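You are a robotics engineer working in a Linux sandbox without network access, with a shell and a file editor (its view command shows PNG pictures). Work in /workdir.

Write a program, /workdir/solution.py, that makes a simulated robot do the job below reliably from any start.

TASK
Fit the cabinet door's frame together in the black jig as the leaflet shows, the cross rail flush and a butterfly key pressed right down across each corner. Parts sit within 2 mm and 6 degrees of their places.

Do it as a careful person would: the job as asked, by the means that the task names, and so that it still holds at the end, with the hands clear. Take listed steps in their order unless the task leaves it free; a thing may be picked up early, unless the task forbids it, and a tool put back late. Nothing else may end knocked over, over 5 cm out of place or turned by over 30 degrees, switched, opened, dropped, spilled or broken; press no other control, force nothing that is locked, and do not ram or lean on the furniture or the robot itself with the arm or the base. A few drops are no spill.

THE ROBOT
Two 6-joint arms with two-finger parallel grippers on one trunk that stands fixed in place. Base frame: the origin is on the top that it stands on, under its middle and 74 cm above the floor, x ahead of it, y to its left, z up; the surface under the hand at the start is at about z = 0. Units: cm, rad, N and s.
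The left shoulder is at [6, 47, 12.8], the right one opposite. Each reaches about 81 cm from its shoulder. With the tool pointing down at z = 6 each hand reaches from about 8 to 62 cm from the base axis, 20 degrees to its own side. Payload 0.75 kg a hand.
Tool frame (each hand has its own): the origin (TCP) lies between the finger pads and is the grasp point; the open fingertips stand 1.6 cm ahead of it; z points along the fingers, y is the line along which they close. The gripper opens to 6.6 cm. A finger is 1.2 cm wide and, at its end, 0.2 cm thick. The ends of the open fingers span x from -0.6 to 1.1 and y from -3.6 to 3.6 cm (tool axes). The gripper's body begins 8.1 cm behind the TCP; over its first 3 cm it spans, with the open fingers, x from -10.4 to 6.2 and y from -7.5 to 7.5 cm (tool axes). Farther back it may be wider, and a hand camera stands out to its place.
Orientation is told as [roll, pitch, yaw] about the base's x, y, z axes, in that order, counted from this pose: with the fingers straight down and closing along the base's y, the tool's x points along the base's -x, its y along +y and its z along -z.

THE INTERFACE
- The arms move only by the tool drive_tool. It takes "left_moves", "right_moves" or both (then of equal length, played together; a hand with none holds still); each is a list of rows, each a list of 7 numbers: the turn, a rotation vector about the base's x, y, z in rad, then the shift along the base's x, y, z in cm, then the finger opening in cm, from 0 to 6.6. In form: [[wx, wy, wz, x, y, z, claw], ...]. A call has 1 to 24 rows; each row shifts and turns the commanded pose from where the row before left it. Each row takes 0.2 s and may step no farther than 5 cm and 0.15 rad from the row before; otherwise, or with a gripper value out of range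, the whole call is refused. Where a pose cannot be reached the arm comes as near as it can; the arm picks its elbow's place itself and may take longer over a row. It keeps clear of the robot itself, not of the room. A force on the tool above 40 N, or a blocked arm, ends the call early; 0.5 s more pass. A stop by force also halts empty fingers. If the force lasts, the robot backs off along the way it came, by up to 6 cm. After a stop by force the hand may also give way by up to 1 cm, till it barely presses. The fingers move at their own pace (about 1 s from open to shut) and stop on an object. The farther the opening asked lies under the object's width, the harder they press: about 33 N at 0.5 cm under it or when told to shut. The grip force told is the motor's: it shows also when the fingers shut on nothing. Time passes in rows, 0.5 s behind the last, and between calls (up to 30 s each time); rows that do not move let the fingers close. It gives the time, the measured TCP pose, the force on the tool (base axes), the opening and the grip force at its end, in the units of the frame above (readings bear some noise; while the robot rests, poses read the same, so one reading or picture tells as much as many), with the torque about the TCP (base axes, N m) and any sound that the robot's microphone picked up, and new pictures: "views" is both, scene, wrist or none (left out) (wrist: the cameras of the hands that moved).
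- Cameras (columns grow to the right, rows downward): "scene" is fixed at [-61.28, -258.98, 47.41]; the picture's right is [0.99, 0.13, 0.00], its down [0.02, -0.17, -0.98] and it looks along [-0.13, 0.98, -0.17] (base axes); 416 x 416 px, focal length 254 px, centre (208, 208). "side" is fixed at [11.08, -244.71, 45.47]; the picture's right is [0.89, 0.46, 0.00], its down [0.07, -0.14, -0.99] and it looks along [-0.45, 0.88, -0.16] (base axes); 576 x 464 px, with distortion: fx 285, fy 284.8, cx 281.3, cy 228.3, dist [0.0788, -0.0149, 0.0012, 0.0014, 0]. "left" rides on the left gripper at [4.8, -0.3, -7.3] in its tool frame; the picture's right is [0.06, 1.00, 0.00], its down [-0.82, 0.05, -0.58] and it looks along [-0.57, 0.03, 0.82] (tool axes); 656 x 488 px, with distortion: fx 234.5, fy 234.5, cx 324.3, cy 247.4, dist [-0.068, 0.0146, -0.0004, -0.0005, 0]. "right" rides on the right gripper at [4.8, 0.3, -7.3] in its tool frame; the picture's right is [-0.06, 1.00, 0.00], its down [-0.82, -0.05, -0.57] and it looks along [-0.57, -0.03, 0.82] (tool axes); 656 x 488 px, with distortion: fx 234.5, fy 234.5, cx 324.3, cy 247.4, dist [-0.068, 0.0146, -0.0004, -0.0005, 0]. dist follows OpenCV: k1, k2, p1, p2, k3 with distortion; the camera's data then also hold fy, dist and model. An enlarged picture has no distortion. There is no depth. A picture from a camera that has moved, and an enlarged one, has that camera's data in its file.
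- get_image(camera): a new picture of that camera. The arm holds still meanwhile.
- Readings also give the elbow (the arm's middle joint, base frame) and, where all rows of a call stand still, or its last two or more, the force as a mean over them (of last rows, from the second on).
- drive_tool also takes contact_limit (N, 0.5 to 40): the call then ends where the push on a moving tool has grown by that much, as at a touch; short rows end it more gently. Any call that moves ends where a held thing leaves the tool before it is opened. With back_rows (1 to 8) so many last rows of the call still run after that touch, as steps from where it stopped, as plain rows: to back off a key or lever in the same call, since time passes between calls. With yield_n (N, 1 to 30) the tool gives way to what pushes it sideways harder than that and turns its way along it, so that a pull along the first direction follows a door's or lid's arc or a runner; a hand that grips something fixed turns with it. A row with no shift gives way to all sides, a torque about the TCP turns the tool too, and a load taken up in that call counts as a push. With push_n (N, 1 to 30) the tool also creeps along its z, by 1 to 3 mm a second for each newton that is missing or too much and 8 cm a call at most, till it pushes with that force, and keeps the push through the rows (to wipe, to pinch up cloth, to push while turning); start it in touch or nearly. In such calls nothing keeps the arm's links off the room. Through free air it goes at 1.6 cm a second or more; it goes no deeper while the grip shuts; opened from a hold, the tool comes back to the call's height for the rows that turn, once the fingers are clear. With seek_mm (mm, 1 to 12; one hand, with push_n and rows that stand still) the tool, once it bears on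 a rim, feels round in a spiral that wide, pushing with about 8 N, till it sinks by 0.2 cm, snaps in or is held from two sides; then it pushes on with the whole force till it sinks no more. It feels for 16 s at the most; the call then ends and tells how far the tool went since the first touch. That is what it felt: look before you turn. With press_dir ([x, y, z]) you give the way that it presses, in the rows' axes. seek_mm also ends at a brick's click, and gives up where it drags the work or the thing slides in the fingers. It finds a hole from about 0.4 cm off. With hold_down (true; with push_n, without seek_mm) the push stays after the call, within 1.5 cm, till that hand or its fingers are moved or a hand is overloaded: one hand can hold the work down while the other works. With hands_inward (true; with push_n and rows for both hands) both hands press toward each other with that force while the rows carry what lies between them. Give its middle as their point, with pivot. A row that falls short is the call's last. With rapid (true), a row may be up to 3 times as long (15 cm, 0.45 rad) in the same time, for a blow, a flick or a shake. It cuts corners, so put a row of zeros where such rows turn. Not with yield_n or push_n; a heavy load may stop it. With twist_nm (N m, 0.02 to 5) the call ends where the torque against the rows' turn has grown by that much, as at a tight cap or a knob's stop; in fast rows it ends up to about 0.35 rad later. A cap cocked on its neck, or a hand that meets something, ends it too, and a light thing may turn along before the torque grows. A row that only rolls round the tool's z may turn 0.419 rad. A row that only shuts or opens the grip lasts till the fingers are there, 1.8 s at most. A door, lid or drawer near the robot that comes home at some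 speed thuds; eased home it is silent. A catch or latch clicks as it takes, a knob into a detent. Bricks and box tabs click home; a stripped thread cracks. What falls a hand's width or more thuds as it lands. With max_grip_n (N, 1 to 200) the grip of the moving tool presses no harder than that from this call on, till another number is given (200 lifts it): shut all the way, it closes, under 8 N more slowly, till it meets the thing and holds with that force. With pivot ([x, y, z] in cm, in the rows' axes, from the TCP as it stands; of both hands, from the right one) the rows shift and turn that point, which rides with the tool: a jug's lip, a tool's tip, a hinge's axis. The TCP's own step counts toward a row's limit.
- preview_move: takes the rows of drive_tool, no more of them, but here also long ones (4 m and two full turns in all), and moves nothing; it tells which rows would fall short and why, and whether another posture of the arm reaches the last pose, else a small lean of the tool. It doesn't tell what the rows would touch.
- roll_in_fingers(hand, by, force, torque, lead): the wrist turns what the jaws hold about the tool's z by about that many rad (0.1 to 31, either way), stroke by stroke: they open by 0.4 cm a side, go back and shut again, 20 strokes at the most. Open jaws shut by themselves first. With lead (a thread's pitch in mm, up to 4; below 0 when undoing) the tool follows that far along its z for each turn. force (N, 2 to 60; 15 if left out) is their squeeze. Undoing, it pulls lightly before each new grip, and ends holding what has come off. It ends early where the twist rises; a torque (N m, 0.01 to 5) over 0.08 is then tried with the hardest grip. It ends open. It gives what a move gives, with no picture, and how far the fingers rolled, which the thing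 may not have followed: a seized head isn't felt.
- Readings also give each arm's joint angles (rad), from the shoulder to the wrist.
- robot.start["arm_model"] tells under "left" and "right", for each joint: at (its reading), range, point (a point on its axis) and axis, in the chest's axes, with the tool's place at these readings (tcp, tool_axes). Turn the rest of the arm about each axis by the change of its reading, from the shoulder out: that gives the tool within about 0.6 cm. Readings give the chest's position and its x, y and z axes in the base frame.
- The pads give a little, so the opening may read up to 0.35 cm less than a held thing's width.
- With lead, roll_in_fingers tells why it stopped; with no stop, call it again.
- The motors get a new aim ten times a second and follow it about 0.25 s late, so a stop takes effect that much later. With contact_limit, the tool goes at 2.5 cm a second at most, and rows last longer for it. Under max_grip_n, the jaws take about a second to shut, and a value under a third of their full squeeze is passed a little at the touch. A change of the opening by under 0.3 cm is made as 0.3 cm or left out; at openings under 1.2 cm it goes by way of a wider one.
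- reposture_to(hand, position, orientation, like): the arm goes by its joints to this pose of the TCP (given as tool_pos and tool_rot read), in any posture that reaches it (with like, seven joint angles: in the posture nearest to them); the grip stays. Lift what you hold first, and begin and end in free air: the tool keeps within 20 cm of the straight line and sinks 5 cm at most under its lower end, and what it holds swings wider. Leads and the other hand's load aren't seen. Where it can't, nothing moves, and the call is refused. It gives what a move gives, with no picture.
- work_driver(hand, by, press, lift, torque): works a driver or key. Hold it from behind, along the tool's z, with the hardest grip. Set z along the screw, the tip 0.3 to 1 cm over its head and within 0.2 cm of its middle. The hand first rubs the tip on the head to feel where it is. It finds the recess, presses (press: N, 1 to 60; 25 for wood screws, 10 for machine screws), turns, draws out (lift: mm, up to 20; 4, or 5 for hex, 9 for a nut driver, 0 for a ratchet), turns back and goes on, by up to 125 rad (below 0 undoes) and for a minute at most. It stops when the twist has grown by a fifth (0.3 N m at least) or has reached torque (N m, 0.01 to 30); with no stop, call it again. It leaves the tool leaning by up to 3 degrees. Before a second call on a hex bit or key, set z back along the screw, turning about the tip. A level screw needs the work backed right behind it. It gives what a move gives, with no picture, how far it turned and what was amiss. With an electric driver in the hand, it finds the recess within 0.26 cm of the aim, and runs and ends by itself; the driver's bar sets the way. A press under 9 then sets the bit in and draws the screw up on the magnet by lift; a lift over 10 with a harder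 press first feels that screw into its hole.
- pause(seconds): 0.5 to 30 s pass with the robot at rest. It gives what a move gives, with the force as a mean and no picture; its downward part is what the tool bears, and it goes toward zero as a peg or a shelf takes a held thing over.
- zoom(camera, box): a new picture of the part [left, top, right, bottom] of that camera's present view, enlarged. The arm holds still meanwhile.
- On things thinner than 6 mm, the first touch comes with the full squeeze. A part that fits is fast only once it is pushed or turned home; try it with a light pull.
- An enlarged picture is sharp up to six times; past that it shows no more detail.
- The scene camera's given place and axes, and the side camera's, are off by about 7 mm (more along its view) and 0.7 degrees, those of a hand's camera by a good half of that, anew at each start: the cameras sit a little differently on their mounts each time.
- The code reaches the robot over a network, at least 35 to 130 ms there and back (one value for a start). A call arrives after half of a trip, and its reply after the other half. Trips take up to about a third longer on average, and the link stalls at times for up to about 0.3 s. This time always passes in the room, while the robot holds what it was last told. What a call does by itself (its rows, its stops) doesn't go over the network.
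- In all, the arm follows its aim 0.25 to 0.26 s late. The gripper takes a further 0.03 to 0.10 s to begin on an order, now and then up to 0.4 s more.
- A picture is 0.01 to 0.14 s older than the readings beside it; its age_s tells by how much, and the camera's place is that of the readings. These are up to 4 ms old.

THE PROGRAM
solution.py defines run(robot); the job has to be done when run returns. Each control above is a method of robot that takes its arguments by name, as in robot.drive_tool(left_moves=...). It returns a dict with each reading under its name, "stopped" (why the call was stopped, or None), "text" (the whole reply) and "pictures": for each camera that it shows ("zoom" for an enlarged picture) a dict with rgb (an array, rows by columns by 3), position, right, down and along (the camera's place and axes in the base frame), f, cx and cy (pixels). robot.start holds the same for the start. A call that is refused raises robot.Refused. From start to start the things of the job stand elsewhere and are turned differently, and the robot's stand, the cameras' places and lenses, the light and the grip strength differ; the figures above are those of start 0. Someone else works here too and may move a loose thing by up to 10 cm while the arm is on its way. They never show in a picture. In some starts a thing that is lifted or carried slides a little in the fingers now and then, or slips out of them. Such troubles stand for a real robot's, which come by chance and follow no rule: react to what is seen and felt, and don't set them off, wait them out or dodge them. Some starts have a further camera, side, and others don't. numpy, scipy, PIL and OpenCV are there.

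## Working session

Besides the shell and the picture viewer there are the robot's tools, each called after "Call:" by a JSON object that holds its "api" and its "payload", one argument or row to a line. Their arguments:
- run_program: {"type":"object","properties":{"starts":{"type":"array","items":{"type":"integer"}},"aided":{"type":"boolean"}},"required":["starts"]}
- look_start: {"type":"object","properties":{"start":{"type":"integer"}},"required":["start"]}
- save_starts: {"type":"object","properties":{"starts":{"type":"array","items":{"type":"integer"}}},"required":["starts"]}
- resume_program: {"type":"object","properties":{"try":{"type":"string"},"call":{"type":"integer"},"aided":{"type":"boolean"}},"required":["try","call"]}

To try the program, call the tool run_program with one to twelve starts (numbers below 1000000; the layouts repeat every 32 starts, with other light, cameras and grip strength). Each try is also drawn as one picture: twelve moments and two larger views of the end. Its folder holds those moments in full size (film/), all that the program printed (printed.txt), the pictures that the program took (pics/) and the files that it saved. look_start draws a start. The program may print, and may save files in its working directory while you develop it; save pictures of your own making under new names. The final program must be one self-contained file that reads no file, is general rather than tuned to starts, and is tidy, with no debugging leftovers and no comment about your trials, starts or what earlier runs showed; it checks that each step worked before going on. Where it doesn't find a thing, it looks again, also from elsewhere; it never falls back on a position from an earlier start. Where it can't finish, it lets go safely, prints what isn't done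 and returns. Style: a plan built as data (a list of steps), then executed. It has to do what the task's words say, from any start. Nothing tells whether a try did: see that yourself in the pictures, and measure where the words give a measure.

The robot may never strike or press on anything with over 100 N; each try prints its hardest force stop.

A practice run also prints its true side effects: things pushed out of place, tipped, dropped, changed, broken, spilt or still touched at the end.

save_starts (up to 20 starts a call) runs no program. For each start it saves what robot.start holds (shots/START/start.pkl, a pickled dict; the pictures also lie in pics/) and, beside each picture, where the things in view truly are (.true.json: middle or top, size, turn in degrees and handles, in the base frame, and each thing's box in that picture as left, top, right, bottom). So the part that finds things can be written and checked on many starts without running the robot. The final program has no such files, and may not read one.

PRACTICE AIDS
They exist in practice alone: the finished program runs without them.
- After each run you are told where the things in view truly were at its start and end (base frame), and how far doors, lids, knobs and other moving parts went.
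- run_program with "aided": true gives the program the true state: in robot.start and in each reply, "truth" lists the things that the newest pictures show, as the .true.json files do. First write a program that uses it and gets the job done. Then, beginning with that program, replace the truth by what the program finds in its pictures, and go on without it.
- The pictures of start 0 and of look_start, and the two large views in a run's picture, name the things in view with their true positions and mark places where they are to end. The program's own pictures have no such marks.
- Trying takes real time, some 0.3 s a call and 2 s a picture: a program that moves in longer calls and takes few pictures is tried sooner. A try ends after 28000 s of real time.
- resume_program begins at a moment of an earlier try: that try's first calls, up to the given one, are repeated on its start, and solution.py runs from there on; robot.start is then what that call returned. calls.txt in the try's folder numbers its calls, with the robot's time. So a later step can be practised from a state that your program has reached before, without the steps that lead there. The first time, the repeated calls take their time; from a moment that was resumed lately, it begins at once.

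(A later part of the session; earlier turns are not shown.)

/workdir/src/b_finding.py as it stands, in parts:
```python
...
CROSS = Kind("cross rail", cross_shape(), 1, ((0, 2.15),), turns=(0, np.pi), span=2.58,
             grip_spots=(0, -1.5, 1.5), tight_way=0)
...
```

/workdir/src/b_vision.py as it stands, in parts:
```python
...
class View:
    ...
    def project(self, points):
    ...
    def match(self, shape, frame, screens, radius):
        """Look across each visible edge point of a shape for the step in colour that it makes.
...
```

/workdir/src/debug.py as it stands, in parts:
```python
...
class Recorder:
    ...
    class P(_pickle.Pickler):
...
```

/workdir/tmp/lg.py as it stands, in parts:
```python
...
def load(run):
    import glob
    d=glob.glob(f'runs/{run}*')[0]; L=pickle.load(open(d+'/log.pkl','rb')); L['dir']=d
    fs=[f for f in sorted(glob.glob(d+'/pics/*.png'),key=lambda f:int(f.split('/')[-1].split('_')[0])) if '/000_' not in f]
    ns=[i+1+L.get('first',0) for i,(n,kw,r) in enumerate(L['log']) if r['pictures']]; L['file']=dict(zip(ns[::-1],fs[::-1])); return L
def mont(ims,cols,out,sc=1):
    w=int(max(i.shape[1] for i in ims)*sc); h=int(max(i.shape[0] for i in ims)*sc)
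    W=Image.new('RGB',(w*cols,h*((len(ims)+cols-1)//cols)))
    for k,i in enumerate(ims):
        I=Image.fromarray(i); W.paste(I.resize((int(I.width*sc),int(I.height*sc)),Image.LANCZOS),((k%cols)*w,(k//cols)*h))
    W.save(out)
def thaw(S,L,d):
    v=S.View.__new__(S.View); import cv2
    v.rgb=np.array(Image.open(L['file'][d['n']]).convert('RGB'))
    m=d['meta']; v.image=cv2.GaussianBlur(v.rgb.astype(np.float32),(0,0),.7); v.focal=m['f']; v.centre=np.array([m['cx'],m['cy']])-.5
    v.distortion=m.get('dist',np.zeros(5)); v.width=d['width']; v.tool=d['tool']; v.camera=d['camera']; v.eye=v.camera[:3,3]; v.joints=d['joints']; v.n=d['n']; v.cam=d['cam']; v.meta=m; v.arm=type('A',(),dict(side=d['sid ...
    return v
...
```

```bash
cd /workdir && cat src/d_job.py src/e_fitting.py src/f_plan.py
```

```text
# ------------------------------------------------------------------------------------- the bench

TABLE = block(box((-200, 200), (-200, 200), (-20, TABLE_Z)))
ROBOT_BLOCKS = [block(box((-11, 1.5), (-5.5, 5.5), (0, 100)))] + [
    upright(octagon(radius) + (6, y), 0, height)
    for y in (47, -47) for radius, height in ((11, 2), (8, 22))]
LEANS = (0, 0.15, -0.15, 0.3, -0.3, 0.45, -0.45)
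HOVER = 4.2  # of the lowest point of hand or load, while the camera measures


@dataclass(eq=False)
class Slot:
    name: str
    kind: Kind
    frame: np.ndarray
    sits_in: tuple = ()  # the slots whose parts hold it, if the jig doesn't


def grasps_of(kind):
    """Poses of the tool in a part's frame, and what speaks against each."""
    spot, flip, lean = np.array(box(kind.grip_spots, (0, np.pi), LEANS)).T
    tips = pose(np.c_[spot, 0 * spot, kind.grip_height + 0.55 * abs(np.sin(lean))],
                np.outer(kind.grip_yaw + flip, UP))
    grasps = tips @ pose(turn=np.outer(lean, (0, 1, 0))) @ DOWN @ pose(-TIP)
    return grasps, 0.2 * abs(spot) + 8 * lean ** 2


class Bench:
    """The arms, and what is known of the things on the table."""

    def __init__(self, robot):
        self.arms = [Arm(robot, side) for side in ("left", "right")]
        self.working = list(self.arms)
        self.fixed, self.loose, self.fitted = [], [], {}

    def part_blocks(self, but=None):
        parts = [part for part in (*self.loose, *self.fitted.values()) if part is not but]
        return [planes for part in parts for planes in part.blocks]

    def obstacles(self, arm, but=None):
        return [*placed_blocks(ROBOT_BLOCKS, arm.origin), *self.fixed, *self.part_blocks(but)]

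    # Getting about

    def travel(self, arm, goal, load=None):
        """Take a hand to a pose, with the other arm out of the way. load is in the tool's frame."""
        for other in [other for other in self.working if other is not arm]:
            self.park(other)
        self.working = [arm]
        self.go(arm, goal, load)

    def go(self, arm, goal, load=None):
        points = np.vstack([hand_points(arm.opening), *([load.points[::6]] if load else [])])
        path = arm.route(arm.tool(), goal, points, self.obstacles(arm), 4 if load else 9)
        if path is None:
            raise Trouble(f"the {arm.side} arm finds no way")
        arm.follow(path)

    def park(self, arm):
        outwards = level(0, 0, 0, 0.8 * np.sign(arm.pivots[1, 1]))
        self.go(arm, arm.origin @ pose(arm.pivots[1]) @ outwards @ pose((27, 0, 19)) @ DOWN)
        self.working = [other for other in self.working if other is not arm]

    def look_at(self, arm, target, distance, turn=(0, 0, 0)):
        self.travel(arm, arm.viewpoint(np.array(target, float), distance, turn))
        return arm.look()

    # Getting to know the table

    def find_jig(self):
        for arm in self.arms:
            arm.take_command()
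        arm = self.arms[0]
        for y in (0, -22, 22):
            target = np.array([32, y, 2.3])
            for _ in range(3):
                score, jig = spot_jig(self.look_at(arm, target, 30), target)
                if score < 0.42:
                    break
                if norm(jig[:2, 3] - target[:2]) < 10:
                    for each in self.arms:
                        each.base = inv(jig)
                    self.fixed = [TABLE, *JIG.blocks]
                    return
                target[:2] = jig[:2, 3]
        raise Trouble("the jig is not to be seen")

    def calibrate(self, arm):
        for distance, turn in ((29, (0, 0, 0)), (22, (-0.25, 0, 0.7)), (24, (0, 0, 1.5)),
                               (16, (0, 0, 0)), (22, (0.25, 0, -0.7)), (24, (0, 0, -1.5))):
            view = self.look_at(arm, (-1, 0, 1), distance, turn)
            guess = np.eye(4) if arm.sightings else spot_jig(view, JIG.height * UP)[1]
            seen = fit(JIG, guess, [view], (3, 3, 3, 0.1, 0.1, 0.1),
                       (2.5, 1.8, 1.2, 0.8, 0.5, 0.3, 0.2, 0.1))
            if seen.score > 0.5:
                arm.learn(view, seen)
        if len(arm.sightings) < 4:
            raise Trouble(f"the {arm.side} hand's camera does not make out the jig")

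    def survey(self):
        views = []
        for arm in self.arms:
            if len(arm.sightings) < 4:
                self.calibrate(arm)
            for x, y in ((49, 8), (29, 8), (10, 12), (10, 28), (29, 33), (49, 33), (49, 60), (29, 60),
                         (10, 66)):
                target = apply(arm.origin, (x, y * np.sign(arm.pivots[1, 1]), 0))[0]
                views.append(self.look_at(arm, target, 31, (0, 0.3 * (x < 15), 0)))
        corners = apply(self.arms[0].origin, box((-4, 70), (-78, 60), [0]))
        top = TopView(views, corners.min(0), corners.max(0), TABLE_Z + THICKNESS)
        self.fixed = [TABLE, *JIG.blocks, *top.tall_things()]
        found = top.parts(self.fixed + [upright(rectangle((-11, 11), (-14.5, 14.5)), -2, 5)])
        self.loose = [part for kind in KINDS
                      for part in [part for part in found if part.kind is kind][:self.wanted(kind)]]

    def wanted(self, kind):
        return kind.count - sum(slot.kind is kind for slot in self.fitted)

    # Choosing

    def grasp_costs(self, arm, kind, frame, opening, but=None):
        """What speaks against each grasp of a part that lies at frame; infinite if it can't be."""
        grasps, costs = grasps_of(kind)
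        tools = raised(frame @ grasps, np.array([[0], [HOVER - frame[2, 3]]]))
        play = arm.solve(tools)[1].min(0)
        # Heights are kept more surely than places, so room above a thing counts fivefold.
        obstacles = [planes * np.where(planes[:, 2:3] > 0.9, 5, 1) for planes in self.obstacles(arm, but)]
        gap = gap_to(obstacles, apply(tools, hand_points(opening))).min((0, 2))
        costs = costs / 2 + 6 * np.maximum(0.25 - play, 0) + 3 * np.maximum(0.7 - gap, 0)
        return np.where((play > LEAST_PLAY + 0.02) & (gap > 0.2), costs, np.inf)

    def best_move(self, part, goals, arms):
        """The cheapest way for one hand to take a part to one of the poses: cost, arm, grasp, pose."""
        kind, options = part.kind, []
        for arm in arms:
            taking = self.grasp_costs(arm, kind, part.frame, kind.span + 1.4, part)
            if np.isfinite(taking).any():
                for goal in goals:
                    released = raised(goal, kind.home - 0.1)
                    costs = taking + self.grasp_costs(arm, kind, released, kind.span + 1, part)
                    options += [(cost, arm, grasp, goal) for cost, grasp in zip(costs, grasps_of(kind)[0])
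                                if np.isfinite(cost)]
        for cost, arm, grasp, goal in sorted(options, key=lambda option: option[0])[:8]:
            points = np.vstack([hand_points(kind.span), apply(inv(grasp), kind.shape.points[::6])])
            ends = [raised(frame, HOVER - frame[2, 3]) @ grasp for frame in (part.frame, goal)]
            if arm.route(*ends, points, self.obstacles(arm, part), 4) is not None:
                return Move(cost, part, arm, grasp, goal)
        return Move(np.inf, part, None, None, None)

    def choose(self, slot):
        """The next move towards filling a slot: into it, or else to a spot within better reach."""
        goals = [slot.frame @ level(0, 0, 0, turn) for turn in slot.kind.turns]
        parts = [part for part in self.loose if part.kind is slot.kind]
        if not parts:
            raise Trouble(f"no {slot.kind.name} is to be seen")
        moves = [self.best_move(part, goals, self.arms) for part in parts]
        best = min(moves, key=lambda move: move.cost)
        if best.cost > 4:
            best = self.relay(best.part, goals, best)
        if best.arm is None:
            raise Trouble(f"no hand can take the {slot.kind.name} to its place")
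        return best

    def relay(self, part, goals, best):
        arm = self.arms[0]
        obstacles = [planes for planes in self.obstacles(arm, part) if planes is not TABLE]
        spots = apply(arm.origin, box(np.arange(10, 46, 5), np.arange(-40, 41, 5), [0]))
        spots = sorted(spots, key=lambda spot: max(norm(spot - each.shoulder) for each in self.arms))
        frames = (level(*spot[:2], TABLE_Z, yaw) for spot in spots for yaw in np.arange(8) * np.pi / 4)
        frames = (frame for frame in frames if gap_to(obstacles, Part(part.kind, frame).points).min() > 2.5)
        for frame in itertools.islice(frames, 120):
            first = self.best_move(part, [frame], self.arms)
            if first.cost + 1 < best.cost:
                there, part.frame = part.frame, frame
                first.cost += 1 + self.best_move(part, goals, self.arms).cost
                part.frame = there
                best = min(best, first, key=lambda move: move.cost)
            if best.cost < 3:
                break
        return best


@dataclass
class Move:
    cost: float
    part: Part
    arm: Arm
    grasp: np.ndarray
    goal: np.ndarray


KEY_X, KEY_Y = DOOR_X / 2 - KEY_INSET, DOOR_Y / 2 - KEY_INSET
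FAR_RAIL = Slot("far rail", RAIL, level(7.5, 0, 0, np.pi / 2))
NEAR_RAIL = Slot("near rail", RAIL, level(-7.5, 0, 0, -np.pi / 2))
LEFT_SIDE = Slot("left side", SIDE, level(0, 11, 0, np.pi))
RIGHT_SIDE = Slot("right side", SIDE, level(0, -11, 0, 0))
SLOTS = [
    FAR_RAIL, NEAR_RAIL, LEFT_SIDE, RIGHT_SIDE,
    Slot("cross rail", CROSS, level(0, 0, 0, 0), (FAR_RAIL, NEAR_RAIL)),
    Slot("far left key", KEY, level(KEY_X, KEY_Y, POCKET_FLOOR, -np.pi / 4), (FAR_RAIL, LEFT_SIDE)),
    Slot("near left key", KEY, level(-KEY_X, KEY_Y, POCKET_FLOOR, np.pi / 4), (NEAR_RAIL, LEFT_SIDE)),
    Slot("far right key", KEY, level(KEY_X, -KEY_Y, POCKET_FLOOR, np.pi / 4), (FAR_RAIL, RIGHT_SIDE)),
    Slot("near right key", KEY, level(-KEY_X, -KEY_Y, POCKET_FLOOR, -np.pi / 4), (NEAR_RAIL, RIGHT_SIDE)),
]


# -------------------------------------------------------------------------------------- fitting

def hovering(frame):
    return raised(frame, HOVER - frame[2, 3])


def strays(kind, frame, place):
    """How far a part's outline is beside its place at the most, and how far above or below."""
    points = kind.shape.points
    errors = apply(frame, points) - apply(place, points)
    return norm(errors[:, :2], axis=1).max(), abs(errors[:, 2]).max()


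class Joiner(Bench):
    """Takes the parts to their places."""

    def __init__(self, robot):
        super().__init__(robot)
        self.move, self.load = None, None  # what is under way; the load is in the tool's frame

    # Picking up

    def locate(self, arm, part):
        seen = fit(part.kind.shape, part.frame, [arm.look()], (1, 1, 0.3, 0.02, 0.02, 0.1),
                   (1.2, 0.8, 0.5, 0.3, 0.2, 0.1), [*JIG.blocks, *self.part_blocks(part)])
        if seen.score < 0.65:
            raise Trouble(f"the {part.kind.name} is no longer where it was")
        part.frame = seen.frame

    def holds(self, arm, kind):
        return arm.opening == 0 and abs(arm.width - kind.span + 0.1) < 0.3

    def take(self, move):
        arm, part, kind, held = move.arm, move.part, move.part.kind, inv(move.grasp)
        clear = kind.shape.height + 0.5 - kind.grip_height
        arm.opening = kind.span + 1.4
        self.travel(arm, raised(part.frame, clear + 3) @ move.grasp)
        self.locate(arm, part)
        arm.close_in(raised(part.frame, clear), held)
        arm.lower(raised(part.frame, clear), held, 0.3, 3)
        self.locate(arm, part)
        arm.lower(raised(part.frame, clear), held, 0.3, 3)
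        arm.lower(part.frame, held, 0.15, 3)
        arm.grip(0)
        if not self.holds(arm, kind):
            raise Trouble(f"the fingers have missed the {kind.name}")
        self.loose.remove(part)
        self.move, self.load = move, Part(kind, held)
        arm.lift(max(HOVER - part.frame[2, 3], 3))
        self.measure_load(arm)

    # Measuring

    def measure_load(self, arm, also=()):
        """Find how the load sits in the fingers. Gives the views, which show the points also."""
        kind, views = self.load.kind, [arm.look()]
        if not self.holds(arm, kind):
            raise Trouble(f"the {kind.name} has slipped out")
        start = views[0].tool @ self.load.frame
        if kind is KEY:
            around = apply(start, box((-2, 2), (-1.4, 1.4), (-0.8, 2.2)))
            views.append(arm.zoom(views[0], np.vstack([around, *also])))
        kept = fit(kind.shape, start, views[-1:], kind.slack, (0.12, 0.1, 0.07))
        kept.score += 0.04
        slid = [fit(kind.shape, raised(start, -way), views[-1:], kind.slack,
                    (0.5, 0.3, 0.2, 0.1, 0.07)) for way in (0, 0.5)]
        seen = max(kept, *slid, key=lambda seen: seen.score)
        self.load.frame = inv(views[0].tool) @ seen.frame
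        return views

    def gauge(self, arm, slot, goal):
        """Measure the load and its place from one pose of the camera. Gives that place."""
        views = self.measure_load(arm, apply(goal, box((-2.5, 2.5), (-2.5, 2.5), [1.2])))
        own = Part(self.load.kind, views[0].tool @ self.load.frame).blocks
        jig = fit(JIG, np.eye(4), views[:1], (0.12, 0.12, 0.12, 0.004, 0.004, 0.004),
                  (0.5, 0.3, 0.2, 0.1), own + self.part_blocks()).frame
        if not slot.sits_in:
            return jig @ goal
        ends = apply(goal, np.outer((1, -1), (slot.kind.shape.points[:, 0].max(), 0, 0)))
        for holder in slot.sits_in:
            part = self.fitted[holder]
            seen = fit(part.kind.shape, jig @ part.frame, views, (0.1, 0.1, 0.05, 0.003, 0.003, 0.005),
                       (0.3, 0.2, 0.15, 0.08), own + JIG.blocks + self.part_blocks(part))
            end = norm(apply(inv(holder.frame), ends)[:, :2] * (1, 0.5), axis=1).argmin()
            ends[end] = apply(seen.frame @ inv(holder.frame), ends[end])[0]
        along = ends[0] - ends[1]
        return level(*ends.mean(0), np.arctan2(along[1], along[0]))

    # Putting down

    def settle(self, arm, kind, held, place, approach, home, firmness=0.3):
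        """Lower a frame that rides on the tool to its place, wiggling it where it catches, until it
        bears there by firmness. Tells whether it has come within home of it."""
        lever = 0.7 * kind.shape.points[:, 0].max()
        stations = [place @ pose((0, y, z)) for y, z in approach]
        arm.close_in(stations[0], held)
        for station in stations:
            arm.lower(station, held, 0.08 if station is stations[-1] else 0.15, lever)
        arm.pushed, stalls = min(arm.pushed, 0.2), 0
        for _ in range(28):
            miss = arm.miss(place, held)
            if -miss[2] < approach[-1][1] - 0.65:
                arm.trim /= 2
            if -miss[2] < home and arm.pushed > firmness:
                return True
            if -miss[2] < home or arm.pushed < 0.4:
                arm.creep(miss, 0.25)
            else:
                way = yaw_of(place) + kind.tight_way + 1.2 * stalls
                wiggle = min(0.25 + 0.03 * stalls, 0.6) * np.array([np.cos(way), np.sin(way), 0, 0, 0, 0])
                arm.creep(miss, 0.1 * (arm.pushed < 1.2), wiggle)
                stalls += 1
        return False

    def carry_to(self, arm, goal):
        self.travel(arm, hovering(goal) @ inv(self.load.frame), self.load)

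    def let_go(self, arm):
        """Open the fingers and draw them up. Gives the part as it was left."""
        part = Part(self.load.kind, arm.tool() @ self.load.frame)
        arm.grip(part.kind.span + 1.2)
        self.load = None
        arm.lift(3.5)
        return part

    def set_down(self, arm, goal):
        """Lay the load on the table."""
        self.carry_to(arm, goal)
        self.measure_load(arm)
        self.settle(arm, self.load.kind, self.load.frame, goal, ((0, 0.8),), 0.4)
        part = self.let_go(arm)
        part.frame = level(*part.frame[:2, 3], TABLE_Z, yaw_of(part.frame))
        self.loose.append(part)

    def seat(self, arm, slot, goal):
        kind = slot.kind
        for _ in range(5):
            self.carry_to(arm, goal)
            place = self.gauge(arm, slot, goal)
            if self.settle(arm, kind, self.load.frame, place, kind.approach, kind.home):
                self.let_go(arm)
                self.fitted[slot] = Part(kind, goal)
                return place
            arm.lift(2.5)
        raise Trouble(f"the {slot.name} does not go in")

    def press(self, arm, slot, place):
        """Press a key right down with the fingertips, one on each wing."""
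        tool = place @ self.move.grasp
        tips = apply(tool, np.vstack([finger_corners(1.8, side)[:4] for side in (1, -1)]))
        contact = np.average(tips, axis=0, weights=np.exp((tips[:, 2].min() - tips[:, 2]) / 0.03))
        tool[:3, 3] += place[:3, 3] + UP * KEY.shape.height - contact
        arm.grip(1.8)
        down = self.settle(arm, KEY, inv(tool) @ place, place, ((0, 0.5),), 0.25, 1.8)
        arm.lift(3)
        if not down:
            del self.fitted[slot]
            raise Trouble(f"the {slot.name} does not go right down")

    # Checking

    def inspect(self, arm):
        """Measure the fitted parts, and strike out those that are not seen in their places."""
        doubtful = list(self.fitted)
        arm.opening = OPEN
        for turn in ((0, 0, 0), (0, 0, 0.6), (0, 0, -0.6)):
            view = self.look_at(arm, (-1, 0, 1), 24, turn)
            seen = fit(JIG, np.eye(4), [view], (0.3, 0.3, 0.3, 0.01, 0.01, 0.01),
                       (0.8, 0.5, 0.3, 0.2, 0.1), self.part_blocks())
            if seen.score > 0.6:
                arm.learn(view, seen)
            doubtful = [slot for slot in doubtful if not self.confirm(slot, view)]
            if not doubtful:
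                return
        for slot in doubtful:
            del self.fitted[slot]
        raise Trouble(f"the {doubtful[0].name} is not in its place")

    def confirm(self, slot, view):
        part = self.fitted[slot]
        seen = fit(part.kind.shape, part.frame, [view], (0.15, 0.15, 0.2, 0.02, 0.02, 0.02),
                   (0.4, 0.3, 0.2, 0.1), [*JIG.blocks, *self.part_blocks(part)])
        places = [slot.frame @ level(0, 0, 0, turn) for turn in part.kind.turns]
        beside, above = min(strays(part.kind, seen.frame, place) for place in places)
        if seen.score < 0.55 or beside > 0.35 or above > 0.35:
            return False
        part.frame = level(*seen.frame[:2, 3], slot.frame[2, 3], yaw_of(seen.frame))
        return True

    # Steps

    def install(self, slot):
        for _ in range(3):
            move = self.choose(slot)
            self.take(move)
            if move.goal[2, 3] > TABLE_Z:
                place = self.seat(move.arm, slot, move.goal)
                if slot.kind is KEY:
                    self.press(move.arm, slot, place)
                return self.inspect(move.arm)
            self.set_down(move.arm, move.goal)
        raise Trouble(f"the {slot.kind.name} stays out of reach")

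    def free_hands(self):
        """After trouble: put back what is held, open the fingers and raise them."""
        for arm in self.working:
            arm.take_command()
            if self.load and self.holds(arm, self.load.kind):
                arm.lift(2)
                self.set_down(arm, self.move.part.frame)
            else:
                arm.grip(max(arm.opening, min(arm.width + 1.2, OPEN)))
                arm.lift(np.clip(10 - arm.tool()[2, 3], 0, 6))
        self.load = None

    def clear_hands(self):
        for arm in self.working:
            arm.opening = OPEN
            self.park(arm)


# ----------------------------------------------------------------------------------------- plan

@dataclass(eq=False)
class Step:
    name: str
    action: object  # a method of Joiner
    slot: Slot = None


SURVEY = Step("look over the table", Joiner.survey)
PLAN = [
    Step("find the jig", Joiner.find_jig),
    SURVEY,
    *(Step(f"fit the {slot.name}", Joiner.install, slot) for slot in SLOTS),
    Step("take the hands clear", Joiner.clear_hands),
]
MOST_SETBACKS = 12


def run(robot):
    joiner, done, setbacks = Joiner(robot), set(), 0

    def to_do():
        return [step for step in PLAN if step not in done and step.slot not in joiner.fitted]

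    while to_do() and setbacks < MOST_SETBACKS:
        step = to_do()[0]
        try:
            if step.slot:
                step.action(joiner, step.slot)
            else:
                step.action(joiner)
                done.add(step)
        except (Trouble, robot.Refused) as trouble:
            print(f"Setback in '{step.name}': {trouble}")
            setbacks += 1
            done.discard(SURVEY)
            with contextlib.suppress(Trouble, robot.Refused):
                joiner.free_hands()
    if to_do():
        print("Not done:", "; ".join(step.name for step in to_do() if step is not SURVEY))
        with contextlib.suppress(Trouble, robot.Refused):
            joiner.clear_hands()
    else:
        print("The frame is fitted together.")
```

```bash
cd /workdir && cat src/debug.py; cat tmp/ov.py tmp/z6.py tmp/cl.py tmp/lg.py; ls runs | tail -5; ls; du -sh runs; df -h . | tail -1
```

```text
# ======================================================================== development only
import pickle as _pickle, time as _time, traceback as _tb
np.set_printoptions(precision=3, suppress=True, linewidth=200)
class Recorder:
    def __init__(s, robot):
        s.r = robot; s.start = robot.start; s.Refused = robot.Refused; s.log = []; s.n = 0; s.truth = {}
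    def __getattr__(s, name):
        def call(**kw):
            r = getattr(s.r, name)(**kw); s.n += 1
            q = {k: v for k, v in r.items() if k != 'pictures'}
            q['pictures'] = {c: {k: v for k, v in p.items() if k != 'rgb'} for c, p in (r.get('pictures') or {}).items()}
            s.log.append((name, kw, q))
            if r.get('stopped'): print('  [%d] STOPPED' % s.n, r['stopped'])
            elif 'out of reach' in r.get('text', '') or 'short' in r.get('text', ''): print('  [%d] TEXT' % s.n, [l for l in r['text'].split('\n') if 'reach' in l or 'short' in l])
            return r
        return call
NOTES = []
_view_init = View.__init__
def _vi(self, arm, picture):
    _view_init(self, arm, picture); self.n = getattr(arm.robot, 'n', 0); self.cam = 'zoom' if 'dist' not in picture else arm.side
    self.meta = {k: v for k, v in picture.items() if k != 'rgb'}
View.__init__ = _vi
def _freeze(v): return dict(n=v.n, cam=v.cam, side=v.arm.side, joints=v.joints, width=v.width, tool=v.tool, camera=v.camera, meta=v.meta)
_fit = fit
def fit(shape, start, views, spread, radii, screens=()):
    f = _fit(shape, start, views, spread, radii, screens)
    NOTES.append(('fit', shape_name(shape), start, [_freeze(v) for v in views], spread, radii, list(screens), f.frame, f.score, f.count))
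    return f
def shape_name(s):
    for k, v in globals().items():
        if v is s and k.isupper(): return k
        if hasattr(v, 'shape') and getattr(v, 'shape') is s and k.isupper(): return k
_run = run
def run(robot):
    rec = Recorder(robot); t = _time.time(); REC[:] = [rec]
    try: _run(rec)
    except Exception: _tb.print_exc(file=__import__('sys').stdout)
    finally:
        print('calls', rec.n, 'real %.0f s, cpu %.0f s' % (_time.time() - t, _time.process_time()))
        _pickle.dump(dict(start={k: v for k, v in rec.start.items() if k != 'pictures'}, log=rec.log, notes=NOTES, first=rec.n - len(rec.log)), open('log.pkl', 'wb'))
def checkpoint(label, state):
    import io
    class P(_pickle.Pickler):
        def persistent_id(s, o):
            if type(o) is Recorder: return 'robot'
            if isinstance(o, type) and globals().get(o.__name__) is o and o.__module__ == __name__: return ('class', o.__name__)
            for i, k in enumerate(KINDS):
                if o is k: return ('kind', i)
            for i, k in enumerate(SLOTS):
                if o is k: return ('slot', i)
    f = io.BytesIO(); P(f, 1).dump(state); n = REC[0].n
    open('state_%d.pkl' % n, 'wb').write(f.getvalue()); print('== checkpoint', label, 'call', n)
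def restore(robot, run, n):
    import glob
    class U(_pickle.Unpickler):
        def persistent_load(s, p): return robot if p == 'robot' else globals()[p[1]] if p[0] == 'class' else (KINDS if p[0] == 'kind' else SLOTS)[p[1]]
    robot.n = n
    return U(open(glob.glob('/workdir/runs/%s*/state_%d.pkl' % (run, n))[0], 'rb')).load()
REC = []
def true_parts(robot, arm):
    """Truth of the last pictures, in the base frame."""
    for _, _, r in robot.log[::-1]:
        t = r.get('truth')
        if t: return t['things'] if isinstance(t, dict) else t
def _wrap(cls, name, before=None, after=None):
    f = getattr(cls, name)
    def g(self, *a, **k):
        x = before(self, *a, **k) if before else None
        r = f(self, *a, **k)
        if after: after(self, r, x, *a, **k)
        return r
    g.__name__ = name; setattr(cls, name, g)
def _n(): return REC[0].n if REC else 0
def _f(v, d=2): return ' '.join('%.*f' % (d, x) for x in v)
LONG = []
def _long(*a): LONG.append(' '.join(map(str, a))); open('long.txt', 'a').write(LONG[-1] + '\n')
def _short(*a): print(*a); _long(*a)
def _lastfits(k): return ' '.join('%s%.2f/%d' % (n[1][0], n[8], n[9]) for n in NOTES[k:])
_checkpoint = checkpoint
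def checkpoint(label, state):
    import io, contextlib
    with contextlib.redirect_stdout(io.StringIO()): _checkpoint(label, state)
    _long('== checkpoint', label, _n())
if REC is not None:
    _wrap(Bench, 'survey', None, lambda s, r, x: (_short('[%d] survey' % _n(), ''.join(p.kind.name[0] for p in s.loose), 'tall', len(s.fixed) - 14, 'cal', [len(a.sightings) for a in s.arms])))
    _wrap(Joiner, 'install', lambda s, slot: checkpoint(slot.name, s))
    _wrap(Bench, 'choose', None, lambda s, m, x, slot: _long('[%d]' % _n(), slot.name, m.arm.side, 'cost %.1f lean %.2f spot %.1f' % (m.cost, tilt_of(m.grasp @ DOWN), (m.grasp @ pose(TIP))[0, 3]), 'RELAY' * int(m.goal[2, 3] < -1)))
    _wrap(Joiner, 'locate', lambda s, a, p: (len(NOTES), p.frame), lambda s, r, x, a, p: _long('  [%d] locate' % _n(), _lastfits(x[0]), _f(step_between(x[1], p.frame)[[0, 1, 2, 5]])))
    _wrap(Joiner, 'measure_load', lambda s, *a: (len(NOTES), s.load.frame), lambda s, r, x, a, *k: _long('  [%d] load' % _n(), 'w', a.width, _lastfits(x[0]), _f(untwist(inv(x[1]) @ s.load.frame), 3)))
    _wrap(Joiner, 'gauge', lambda s, *a: len(NOTES), lambda s, r, x, a, slot, goal: (_long('  [%d] gauge' % _n(), _lastfits(x + 3), _f(untwist(inv(goal) @ r), 3)), checkpoint('gauge', (s, a, slot, goal, r))))
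    TRACE = []
    def _creep(s, r, x, miss, sink, wiggle=None): TRACE.append((s.tool(), s.pushed, wiggle is not None))
    _wrap(Arm, 'creep', None, _creep)
    def _settled(s, r, x, arm, kind, held, place, *a):
        at = [untwist(inv(place) @ t @ held) for t, _, _ in TRACE]
        _long('  [%d] settle' % _n(), r, 'n', len(TRACE), 'wig', sum(t[2] for t in TRACE), ' '.join('%.1f,%.1f,%.1f%s' % (*u[:3] * 10, '*' * t[2]) for u, t in list(zip(at, TRACE))[-8:]), _f(at[-1][3:] * 1000, 0), 'F', _f(REC[0].log[-1][2][arm.side + '_contact_force'], 0))
        print('%s%d/%d%s' % (kind.name[0], len(TRACE), sum(t[2] for t in TRACE), '' if r else '!'), end=' ')
    _wrap(Joiner, 'settle', lambda *a, **k: TRACE.clear(), _settled)
    def _conf(s, r, x, slot, view):
        n = NOTES[-1]; e = min((untwist(inv(slot.frame @ level(0, 0, 0, t)) @ n[7]) for t in slot.kind.turns), key=lambda e: abs(e[5]))
        if not r or slot is list(s.fitted)[-1] or len(s.fitted) == 9: _long('  [%d] confirm' % _n(), slot.name, r, _lastfits(len(NOTES) - 1), _f(e[:3]), _f(e[3:], 3))
    _wrap(Joiner, 'confirm', None, _conf)
    _wrap(Joiner, 'free_hands', lambda s: (_long('[%d] SETBACK' % _n(), __import__('sys').exc_info()[1]), checkpoint('setback', s)))
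    for _st in PLAN: _st.action = getattr(Joiner, _st.action.__name__)
"""ov.py RUN first_call last_call [scale] [cols]: pictures with fits drawn"""
import sys; sys.path[:0]=['tmp']
from lg import *; import solution as S, cv2
L=load(sys.argv[1]); a,b=int(sys.argv[2]),int(sys.argv[3]); sc=float(sys.argv[4]) if len(sys.argv)>4 else 1; cols=int(sys.argv[5]) if len(sys.argv)>5 else 3
F={}
for n in L['notes']:
    if n[0]=='fit':
        for d in n[3]:
            if a<=d['n']<=b: F.setdefault(d['n'],[d,{}])[1][n[1],tuple((n[7][:2,3]/4).round())]=n
ims=[]
for k in sorted(L['file']):
    if not a<=k<=b: continue
    if k not in F: im=np.array(Image.open(L['file'][k]).convert('RGB')); txt=''
    else:
        d,fs=F[k]; v=thaw(S,L,d); im=v.rgb.copy(); txt=''
        for (name,_),n in fs.items():
            sh=getattr(S,name); sh=getattr(sh,'shape',sh)
            im=draw(S,v,sh,n[7],n[6],im,(0,255,0) if n[8]>.65 else (255,0,0)); txt+=' %s%.2f'%(name[0],n[8])
        for sd in (1,-1):
            for u in v.project(S.apply(v.tool,S.finger_corners(v.width,sd)[:4])): cv2.circle(im,tuple(u.round().astype(int)),1,(255,0,255),-1)
    im=cv2.resize(im,None,fx=656/max(im.shape[1],im.shape[0]*656/488),fy=656/max(im.shape[1],im.shape[0]*656/488),interpolation=cv2.INTER_AREA)
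    cv2.putText(im,str(k)+txt,(5,22),0,.7,(255,255,0),2); ims.append(im)
mont(ims,min(cols,len(ims)),'tmp/a.png',sc)
import sys; sys.path[:0]=['tmp']
from lg import *; import solution as S, cv2
L=load(sys.argv[1]); name=sys.argv[2]; sh=getattr(S,name).shape
ims=[]; F={}
for n in L['notes']:
    if n[0]=='fit' and n[1]==name:
        k=n[3][0]['n']
        if k not in F or n[8]>F[k][8]: F[k]=n
for k,n in F.items():
        d=n[3][0]; v=thaw(S,L,d)
        im=cv2.resize((255*(v.rgb/255.)**.7).astype(np.uint8),None,fx=3,fy=3,interpolation=cv2.INTER_CUBIC)
        fr=n[7]
        p,a,found,st,px=v.match(sh,fr,(),.1); P=S.apply(fr,p)
        for u,f,s in zip(v.project(P),found,st): cv2.circle(im,tuple(np.round((u*3+1)*16).astype(int)),24,(0,255,0) if abs(f)<.035 and s>.05 else (255,0,0),-1,cv2.LINE_AA,4)
        print(k,round(n[8],2),S.untwist(S.inv(d['tool'])@fr@S.DOWN))
        ims.append(im[50:1080,800:1180])
mont(ims[:5],5,'tmp/a.png',1)
"""cl.py RUN a b: call list"""
import sys; sys.path[:0]=['tmp']
from lg import *
L=load(sys.argv[1]); a,b=int(sys.argv[2]),int(sys.argv[3])
for i,(n,kw,r) in enumerate(L['log']):
    k=i+1+L.get('first',0)
    if a<=k<=b:
        sd='left' if 'left_moves' in kw or kw.get('hand')=='left' or kw.get('camera')=='left' else 'right'
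        if n=='drive_tool':
            m=np.array(kw[sd+'_moves']); print(k,sd[0],len(m),'d',m[:,3:6].sum(0).round(2),'p',np.round(r[sd+'_tool_pos'],2),'r',np.round(np.array(r[sd+'_tool_rot'])*1000).astype(int),'F',np.round(r[sd+'_contact_force'],1),'w',r[sd+'_grip_width'],r['stopped'] or '',{x:y for x,y in kw.items() if 'moves' not in x} or '')
        else: print(k,n)
import pickle,sys,numpy as np
sys.path.insert(0,'.')
from PIL import Image
np.set_printoptions(precision=3,suppress=True,linewidth=200)
def load(run):
    import glob
    d=glob.glob(f'runs/{run}*')[0]; L=pickle.load(open(d+'/log.pkl','rb')); L['dir']=d
    fs=[f for f in sorted(glob.glob(d+'/pics/*.png'),key=lambda f:int(f.split('/')[-1].split('_')[0])) if '/000_' not in f]
    ns=[i+1+L.get('first',0) for i,(n,kw,r) in enumerate(L['log']) if r['pictures']]; L['file']=dict(zip(ns[::-1],fs[::-1])); return L
def mont(ims,cols,out,sc=1):
    w=int(max(i.shape[1] for i in ims)*sc); h=int(max(i.shape[0] for i in ims)*sc)
    W=Image.new('RGB',(w*cols,h*((len(ims)+cols-1)//cols)))
    for k,i in enumerate(ims):
        I=Image.fromarray(i); W.paste(I.resize((int(I.width*sc),int(I.height*sc)),Image.LANCZOS),((k%cols)*w,(k//cols)*h))
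    W.save(out)
def thaw(S,L,d):
    v=S.View.__new__(S.View); import cv2
    v.rgb=np.array(Image.open(L['file'][d['n']]).convert('RGB'))
    m=d['meta']; v.image=cv2.GaussianBlur(v.rgb.astype(np.float32),(0,0),.7); v.focal=m['f']; v.centre=np.array([m['cx'],m['cy']])-.5
    v.distortion=m.get('dist',np.zeros(5)); v.width=d['width']; v.tool=d['tool']; v.camera=d['camera']; v.eye=v.camera[:3,3]; v.joints=d['joints']; v.n=d['n']; v.cam=d['cam']; v.meta=m; v.arm=type('A',(),dict(side=d['side']))
    return v
def truths(L):
    th={}
    for r in [L['start']]+[r for _,_,r in L['log']]:
        t=r.get('truth')
        if not t: continue
        for x in (t['things'] if isinstance(t,dict) and 'things' in t else t): th[(x['name'],tuple(x['centre']))]=x
    return list(th.values())
def draw(S,v,shape,frame,screens=(),im=None,col=(0,255,0)):
    import cv2
    im=v.rgb.copy() if im is None else im
    p,a,f,_=shape.edges_from(S.apply(S.inv(frame),v.eye)[0]); P=S.apply(frame,p[f]); P=P[v.shows(P,screens)]
    for u in v.project(P): cv2.circle(im,tuple(np.round(u*16).astype(int)),12,col,-1,cv2.LINE_AA,4)
    return im
028_start0
029_start0
030_start0
031_start0
032_start0
build.sh
dev
pics
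runs
shots
solution.py
src
start0
tmp
871M	runs
/dev/vda        252G  2.5G   79G   4% /
```

```bash
cd /workdir && grep -v checkpoint runs/032_start0/long.txt | cut -c1-220 | sed -n 1,75p
```

```text
[67] survey llsscbbbb tall 2 cal [6, 6]
[67] far rail left cost 2.0 lean 0.30 spot 3.0 
  [71] locate R1.00/230 -0.07 0.17 -0.11 -0.00
  [78] locate R1.00/214 0.00 -0.02 -0.01 0.00
  [87] load w 3.93 R0.99/169 R0.99/169 R0.99/169 0.116 0.062 0.135 -0.000 0.001 0.006
  [89] load w 3.93 R0.92/168 R0.92/168 R0.92/168 0.013 0.016 0.009 0.003 0.001 0.000
  [89] gauge J0.80/51 0.106 0.146 -0.097 -0.000 0.000 0.002
  [100] settle True n 9 wig 0 -0.3,1.4,15.3 -0.2,0.2,14.2 0.7,0.6,9.2 -0.8,0.4,8.2 0.4,0.7,3.2 -0.8,0.1,3.0 -0.1,0.7,0.8 -0.1,0.5,0.4 -1 -6 -1 F 2 -2 3
  [105] confirm far rail True R0.97/378 0.08 -0.01 0.05 -0.014 -0.001 -0.000
[105] near rail left cost 0.4 lean 0.15 spot -1.3 
  [108] locate R0.99/245 0.07 0.15 -0.10 -0.00
  [115] locate R0.96/243 -0.01 0.00 0.01 0.00
  [123] load w 3.93 R0.94/218 R0.94/218 R0.94/218 0.065 0.068 -0.059 0.001 -0.001 -0.002
  [125] load w 3.93 R0.81/217 R0.81/217 R0.81/217 -0.006 -0.012 0.004 0.001 -0.000 -0.000
  [125] gauge J0.89/54 -0.041 -0.070 0.044 -0.001 -0.002 -0.001
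  [137] settle True n 10 wig 0 -0.0,0.5,14.3 -0.7,0.3,11.5 -0.3,0.5,8.6 0.2,0.4,7.3 0.1,0.1,4.7 -0.9,0.5,1.7 0.0,0.2,0.3 0.1,0.2,0.1 -6 -7 1 F -0 2 6
  [141] confirm near rail True R0.98/319 -0.05 -0.04 0.06 0.001 -0.003 -0.000
[141] left side right cost 1.9 lean 0.30 spot 0.0 
  [146] locate S1.00/230 -0.02 0.03 0.00 0.00
  [152] locate S0.97/219 -0.00 0.01 -0.01 0.00
  [160] load w 3.89 S0.97/168 S0.97/168 S0.97/168 -0.018 0.045 -0.013 -0.003 0.001 0.001
  [162] load w 3.89 S0.79/168 S0.79/168 S0.79/168 0.016 -0.010 0.013 -0.002 0.006 -0.000
  [162] gauge J0.96/93 0.013 0.055 -0.026 0.002 0.000 0.000
  [194] settle True n 30 wig 16 2.0,-0.1,6.5* -2.0,-1.0,6.4* -0.5,-0.5,5.2* -0.8,-0.7,5.5* 0.2,-0.3,4.8* 0.6,0.0,5.1* 0.6,-0.0,3.7* -0.2,-0.4,1.4* 13 30 -2 F -5 -9 -0
  [199] confirm left side True S0.96/273 -0.11 -0.08 -0.03 -0.002 -0.011 0.005
[199] right side right cost 0.0 lean 0.00 spot 0.0 
[201] SETBACK the short side is no longer where it was
[244] survey scbbbb tall 2 cal [8, 7]
[244] right side right cost 0.0 lean 0.00 spot 0.0 
  [246] locate S1.00/210 -0.08 0.10 -0.03 0.00
  [252] locate S1.00/203 0.03 0.01 0.01 -0.00
  [261] load w 3.89 S0.99/162 S0.99/162 S0.99/162 0.112 0.035 0.062 -0.003 0.005 0.006
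  [263] load w 3.89 S0.48/167 S0.78/167 S0.78/167 -0.007 0.001 -0.552 0.001 -0.000 -0.002
  [263] gauge J0.86/74 -0.034 0.003 0.078 -0.002 0.001 0.001
  [277] settle True n 12 wig 0 0.7,0.1,14.3 0.2,-0.1,12.4 0.5,-0.1,9.3 0.4,-0.1,7.5 0.4,-0.1,6.0 0.3,0.0,3.3 0.0,0.1,0.3 0.0,0.1,0.0 26 2 1 F 1 -1 7
  [281] confirm right side True S0.95/219 -0.01 -0.07 -0.05 -0.003 0.003 0.000
[281] cross rail left cost 1.9 lean 0.30 spot 1.5 
  [285] locate C0.94/273 -0.09 -0.08 0.21 -0.01
  [290] locate C0.91/294 -0.01 0.00 -0.01 0.00
  [300] load w 2.48 C0.63/222 C0.86/221 C0.65/222 -0.107 -0.050 0.134 0.000 -0.006 -0.018
  [302] load w 2.48 C0.85/221 C0.86/221 C0.86/221 -0.020 0.007 -0.037 0.001 0.002 -0.000
  [302] gauge J0.94/51 R1.00/6 R1.00/103 0.163 -0.077 -0.021 0.000 0.000 -0.004
  [335] settle False n 32 wig 24 0.2,-0.6,5.1* -0.5,1.1,5.2* -0.5,0.3,5.0* 0.1,-0.8,3.1* -0.3,1.8,3.2* -0.2,0.8,2.8* -0.1,0.1,3.2* 0.0,-0.4,2.8* 8 5 -0 F -3 9 1
  [338] load w 2.48 C0.60/222 C0.81/222 C0.54/222 0.061 -0.012 0.124 -0.002 0.048 0.012
  [338] gauge J0.96/54 R1.00/3 R1.00/98 0.159 -0.076 -0.006 0.000 0.000 -0.007
  [353] settle True n 13 wig 2 0.8,0.2,14.2 0.4,0.1,13.5 0.3,-1.5,8.5* 0.3,-1.4,8.5 0.2,-1.1,8.1 1.4,-0.8,3.3* 0.3,-0.4,0.8 0.3,-0.3,0.7 -15 10 1 F -2 -1 4
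  [357] confirm cross rail False C0.88/243 -0.18 -0.09 -0.23 -0.028 0.015 -0.002
  [359] confirm cross rail True C0.84/273 -0.00 -0.11 0.02 -0.027 0.037 0.007
[359] far left key right cost 2.2 lean 0.45 spot 0.0 
  [364] locate K0.99/122 0.12 -0.03 0.03 0.00
  [370] locate K1.00/122 -0.01 -0.03 -0.02 -0.00
  [379] load w 2.87 K0.18/71 K0.94/67 K0.22/78 0.013 -0.205 0.033 0.015 0.003 0.006
  [383] load w 2.87 K0.93/68 K0.93/68 K0.90/68 0.005 0.021 0.033 -0.043 -0.000 0.001
  [383] gauge J0.91/58 R0.93/224 S0.97/202 0.061 -0.093 0.043 0.000 0.000 0.018
  [393] settle True n 8 wig 2 0.3,-0.3,14.7 -0.2,1.0,12.5 0.0,0.1,10.9 0.1,-0.5,9.0 0.2,-0.4,9.0 0.5,-0.3,6.4* 0.4,-0.1,6.4 0.4,0.0,4.6* 1 24 2 F 7 12 4
  [418] settle True n 20 wig 1 0.7,0.3,3.7 0.2,1.7,1.3* 0.3,-2.6,1.3 0.2,-2.1,1.1 -0.1,-1.9,1.4 -0.8,2.2,1.2 -0.8,1.7,1.1 -0.7,1.6,1.2 -8 9 -0 F -6 -9 6
  [421] confirm cross rail False C0.82/294 0.06 0.01 0.21 0.005 0.029 -0.009
  [421] confirm far left key True K0.86/83 -0.04 0.06 0.04 -0.003 -0.002 -0.002
  [423] confirm cross rail False C0.85/294 0.08 0.02 0.22 0.021 0.032 -0.011
  [425] confirm cross rail False C0.83/294 0.06 -0.04 0.15 -0.001 0.032 -0.009
[425] SETBACK the cross rail is not in its place
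[469] survey bbb tall 2 cal [10, 11]
[469] SETBACK no cross rail is to be seen
[512] survey bbb tall 2 cal [10, 11]
[512] SETBACK no cross rail is to be seen
[555] survey bbb tall 2 cal [10, 11]
[555] SETBACK no cross rail is to be seen
[598] survey bbb tall 2 cal [10, 11]
[598] SETBACK no cross rail is to be seen
[641] survey bbb tall 2 cal [10, 11]
[641] SETBACK no cross rail is to be seen
[684] survey bbb tall 2 cal [10, 11]
[684] SETBACK no cross rail is to be seen
[727] survey bbb tall 2 cal [10, 11]
[727] SETBACK no cross rail is to be seen
```

View /workdir/start0/pics/000_right.png

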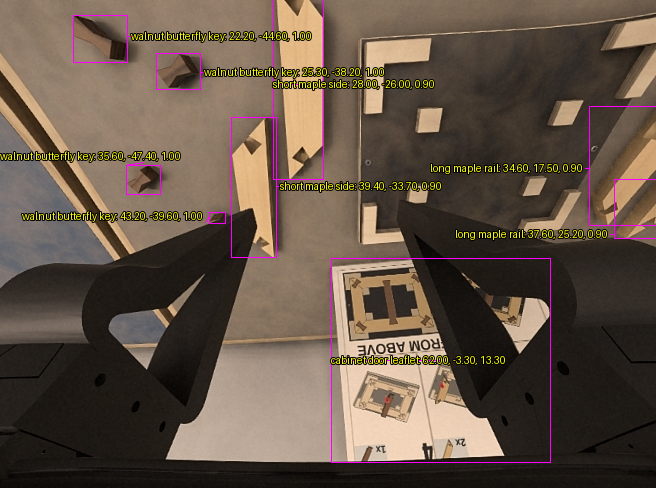

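```bash
cd /workdir && cat > tmp/c1.py <<'E'
import sys; sys.path[:0]=['tmp']
from lg import *; import solution as S, cv2
L=load('032'); ims=[]
for n in L['notes']:
    if n[0]=='fit' and n[1]=='CROSS' and n[3][0]['n'] in (357,359,421,423,425):
        v=thaw(S,L,n[3][0]); P=v.project(S.CROSS.shape.points); lo=(P.min(0)-25).astype(int); hi=(P.max(0)+25).astype(int)
        im=cv2.resize((255*(v.rgb/255.)**.6).astype(np.uint8),None,fx=4,fy=4,interpolation=cv2.INTER_CUBIC)
        p,a,found,st,px=v.match(S.CROSS.shape,np.eye(4),n[6],.2)
        for u in v.project(p): cv2.circle(im,tuple(np.round((u*4+1.5)*16).astype(int)),14,(0,255,0),-1,cv2.LINE_AA,4)
        ims.append(im[max(lo[1],0)*4:hi[1]*4,lo[0]*4:hi[0]*4]); print(v.n,v.eye)
mont(ims[:4],4,'tmp/a.png',1)
E
python tmp/c1.py
```

```text
357 [-8.243  8.175 30.771]
359 [-7.825  6.558 31.134]
421 [-6.044 -2.086 32.633]
423 [-5.45  -4.233 32.658]
425 [-5.473 -0.396 32.887]
```

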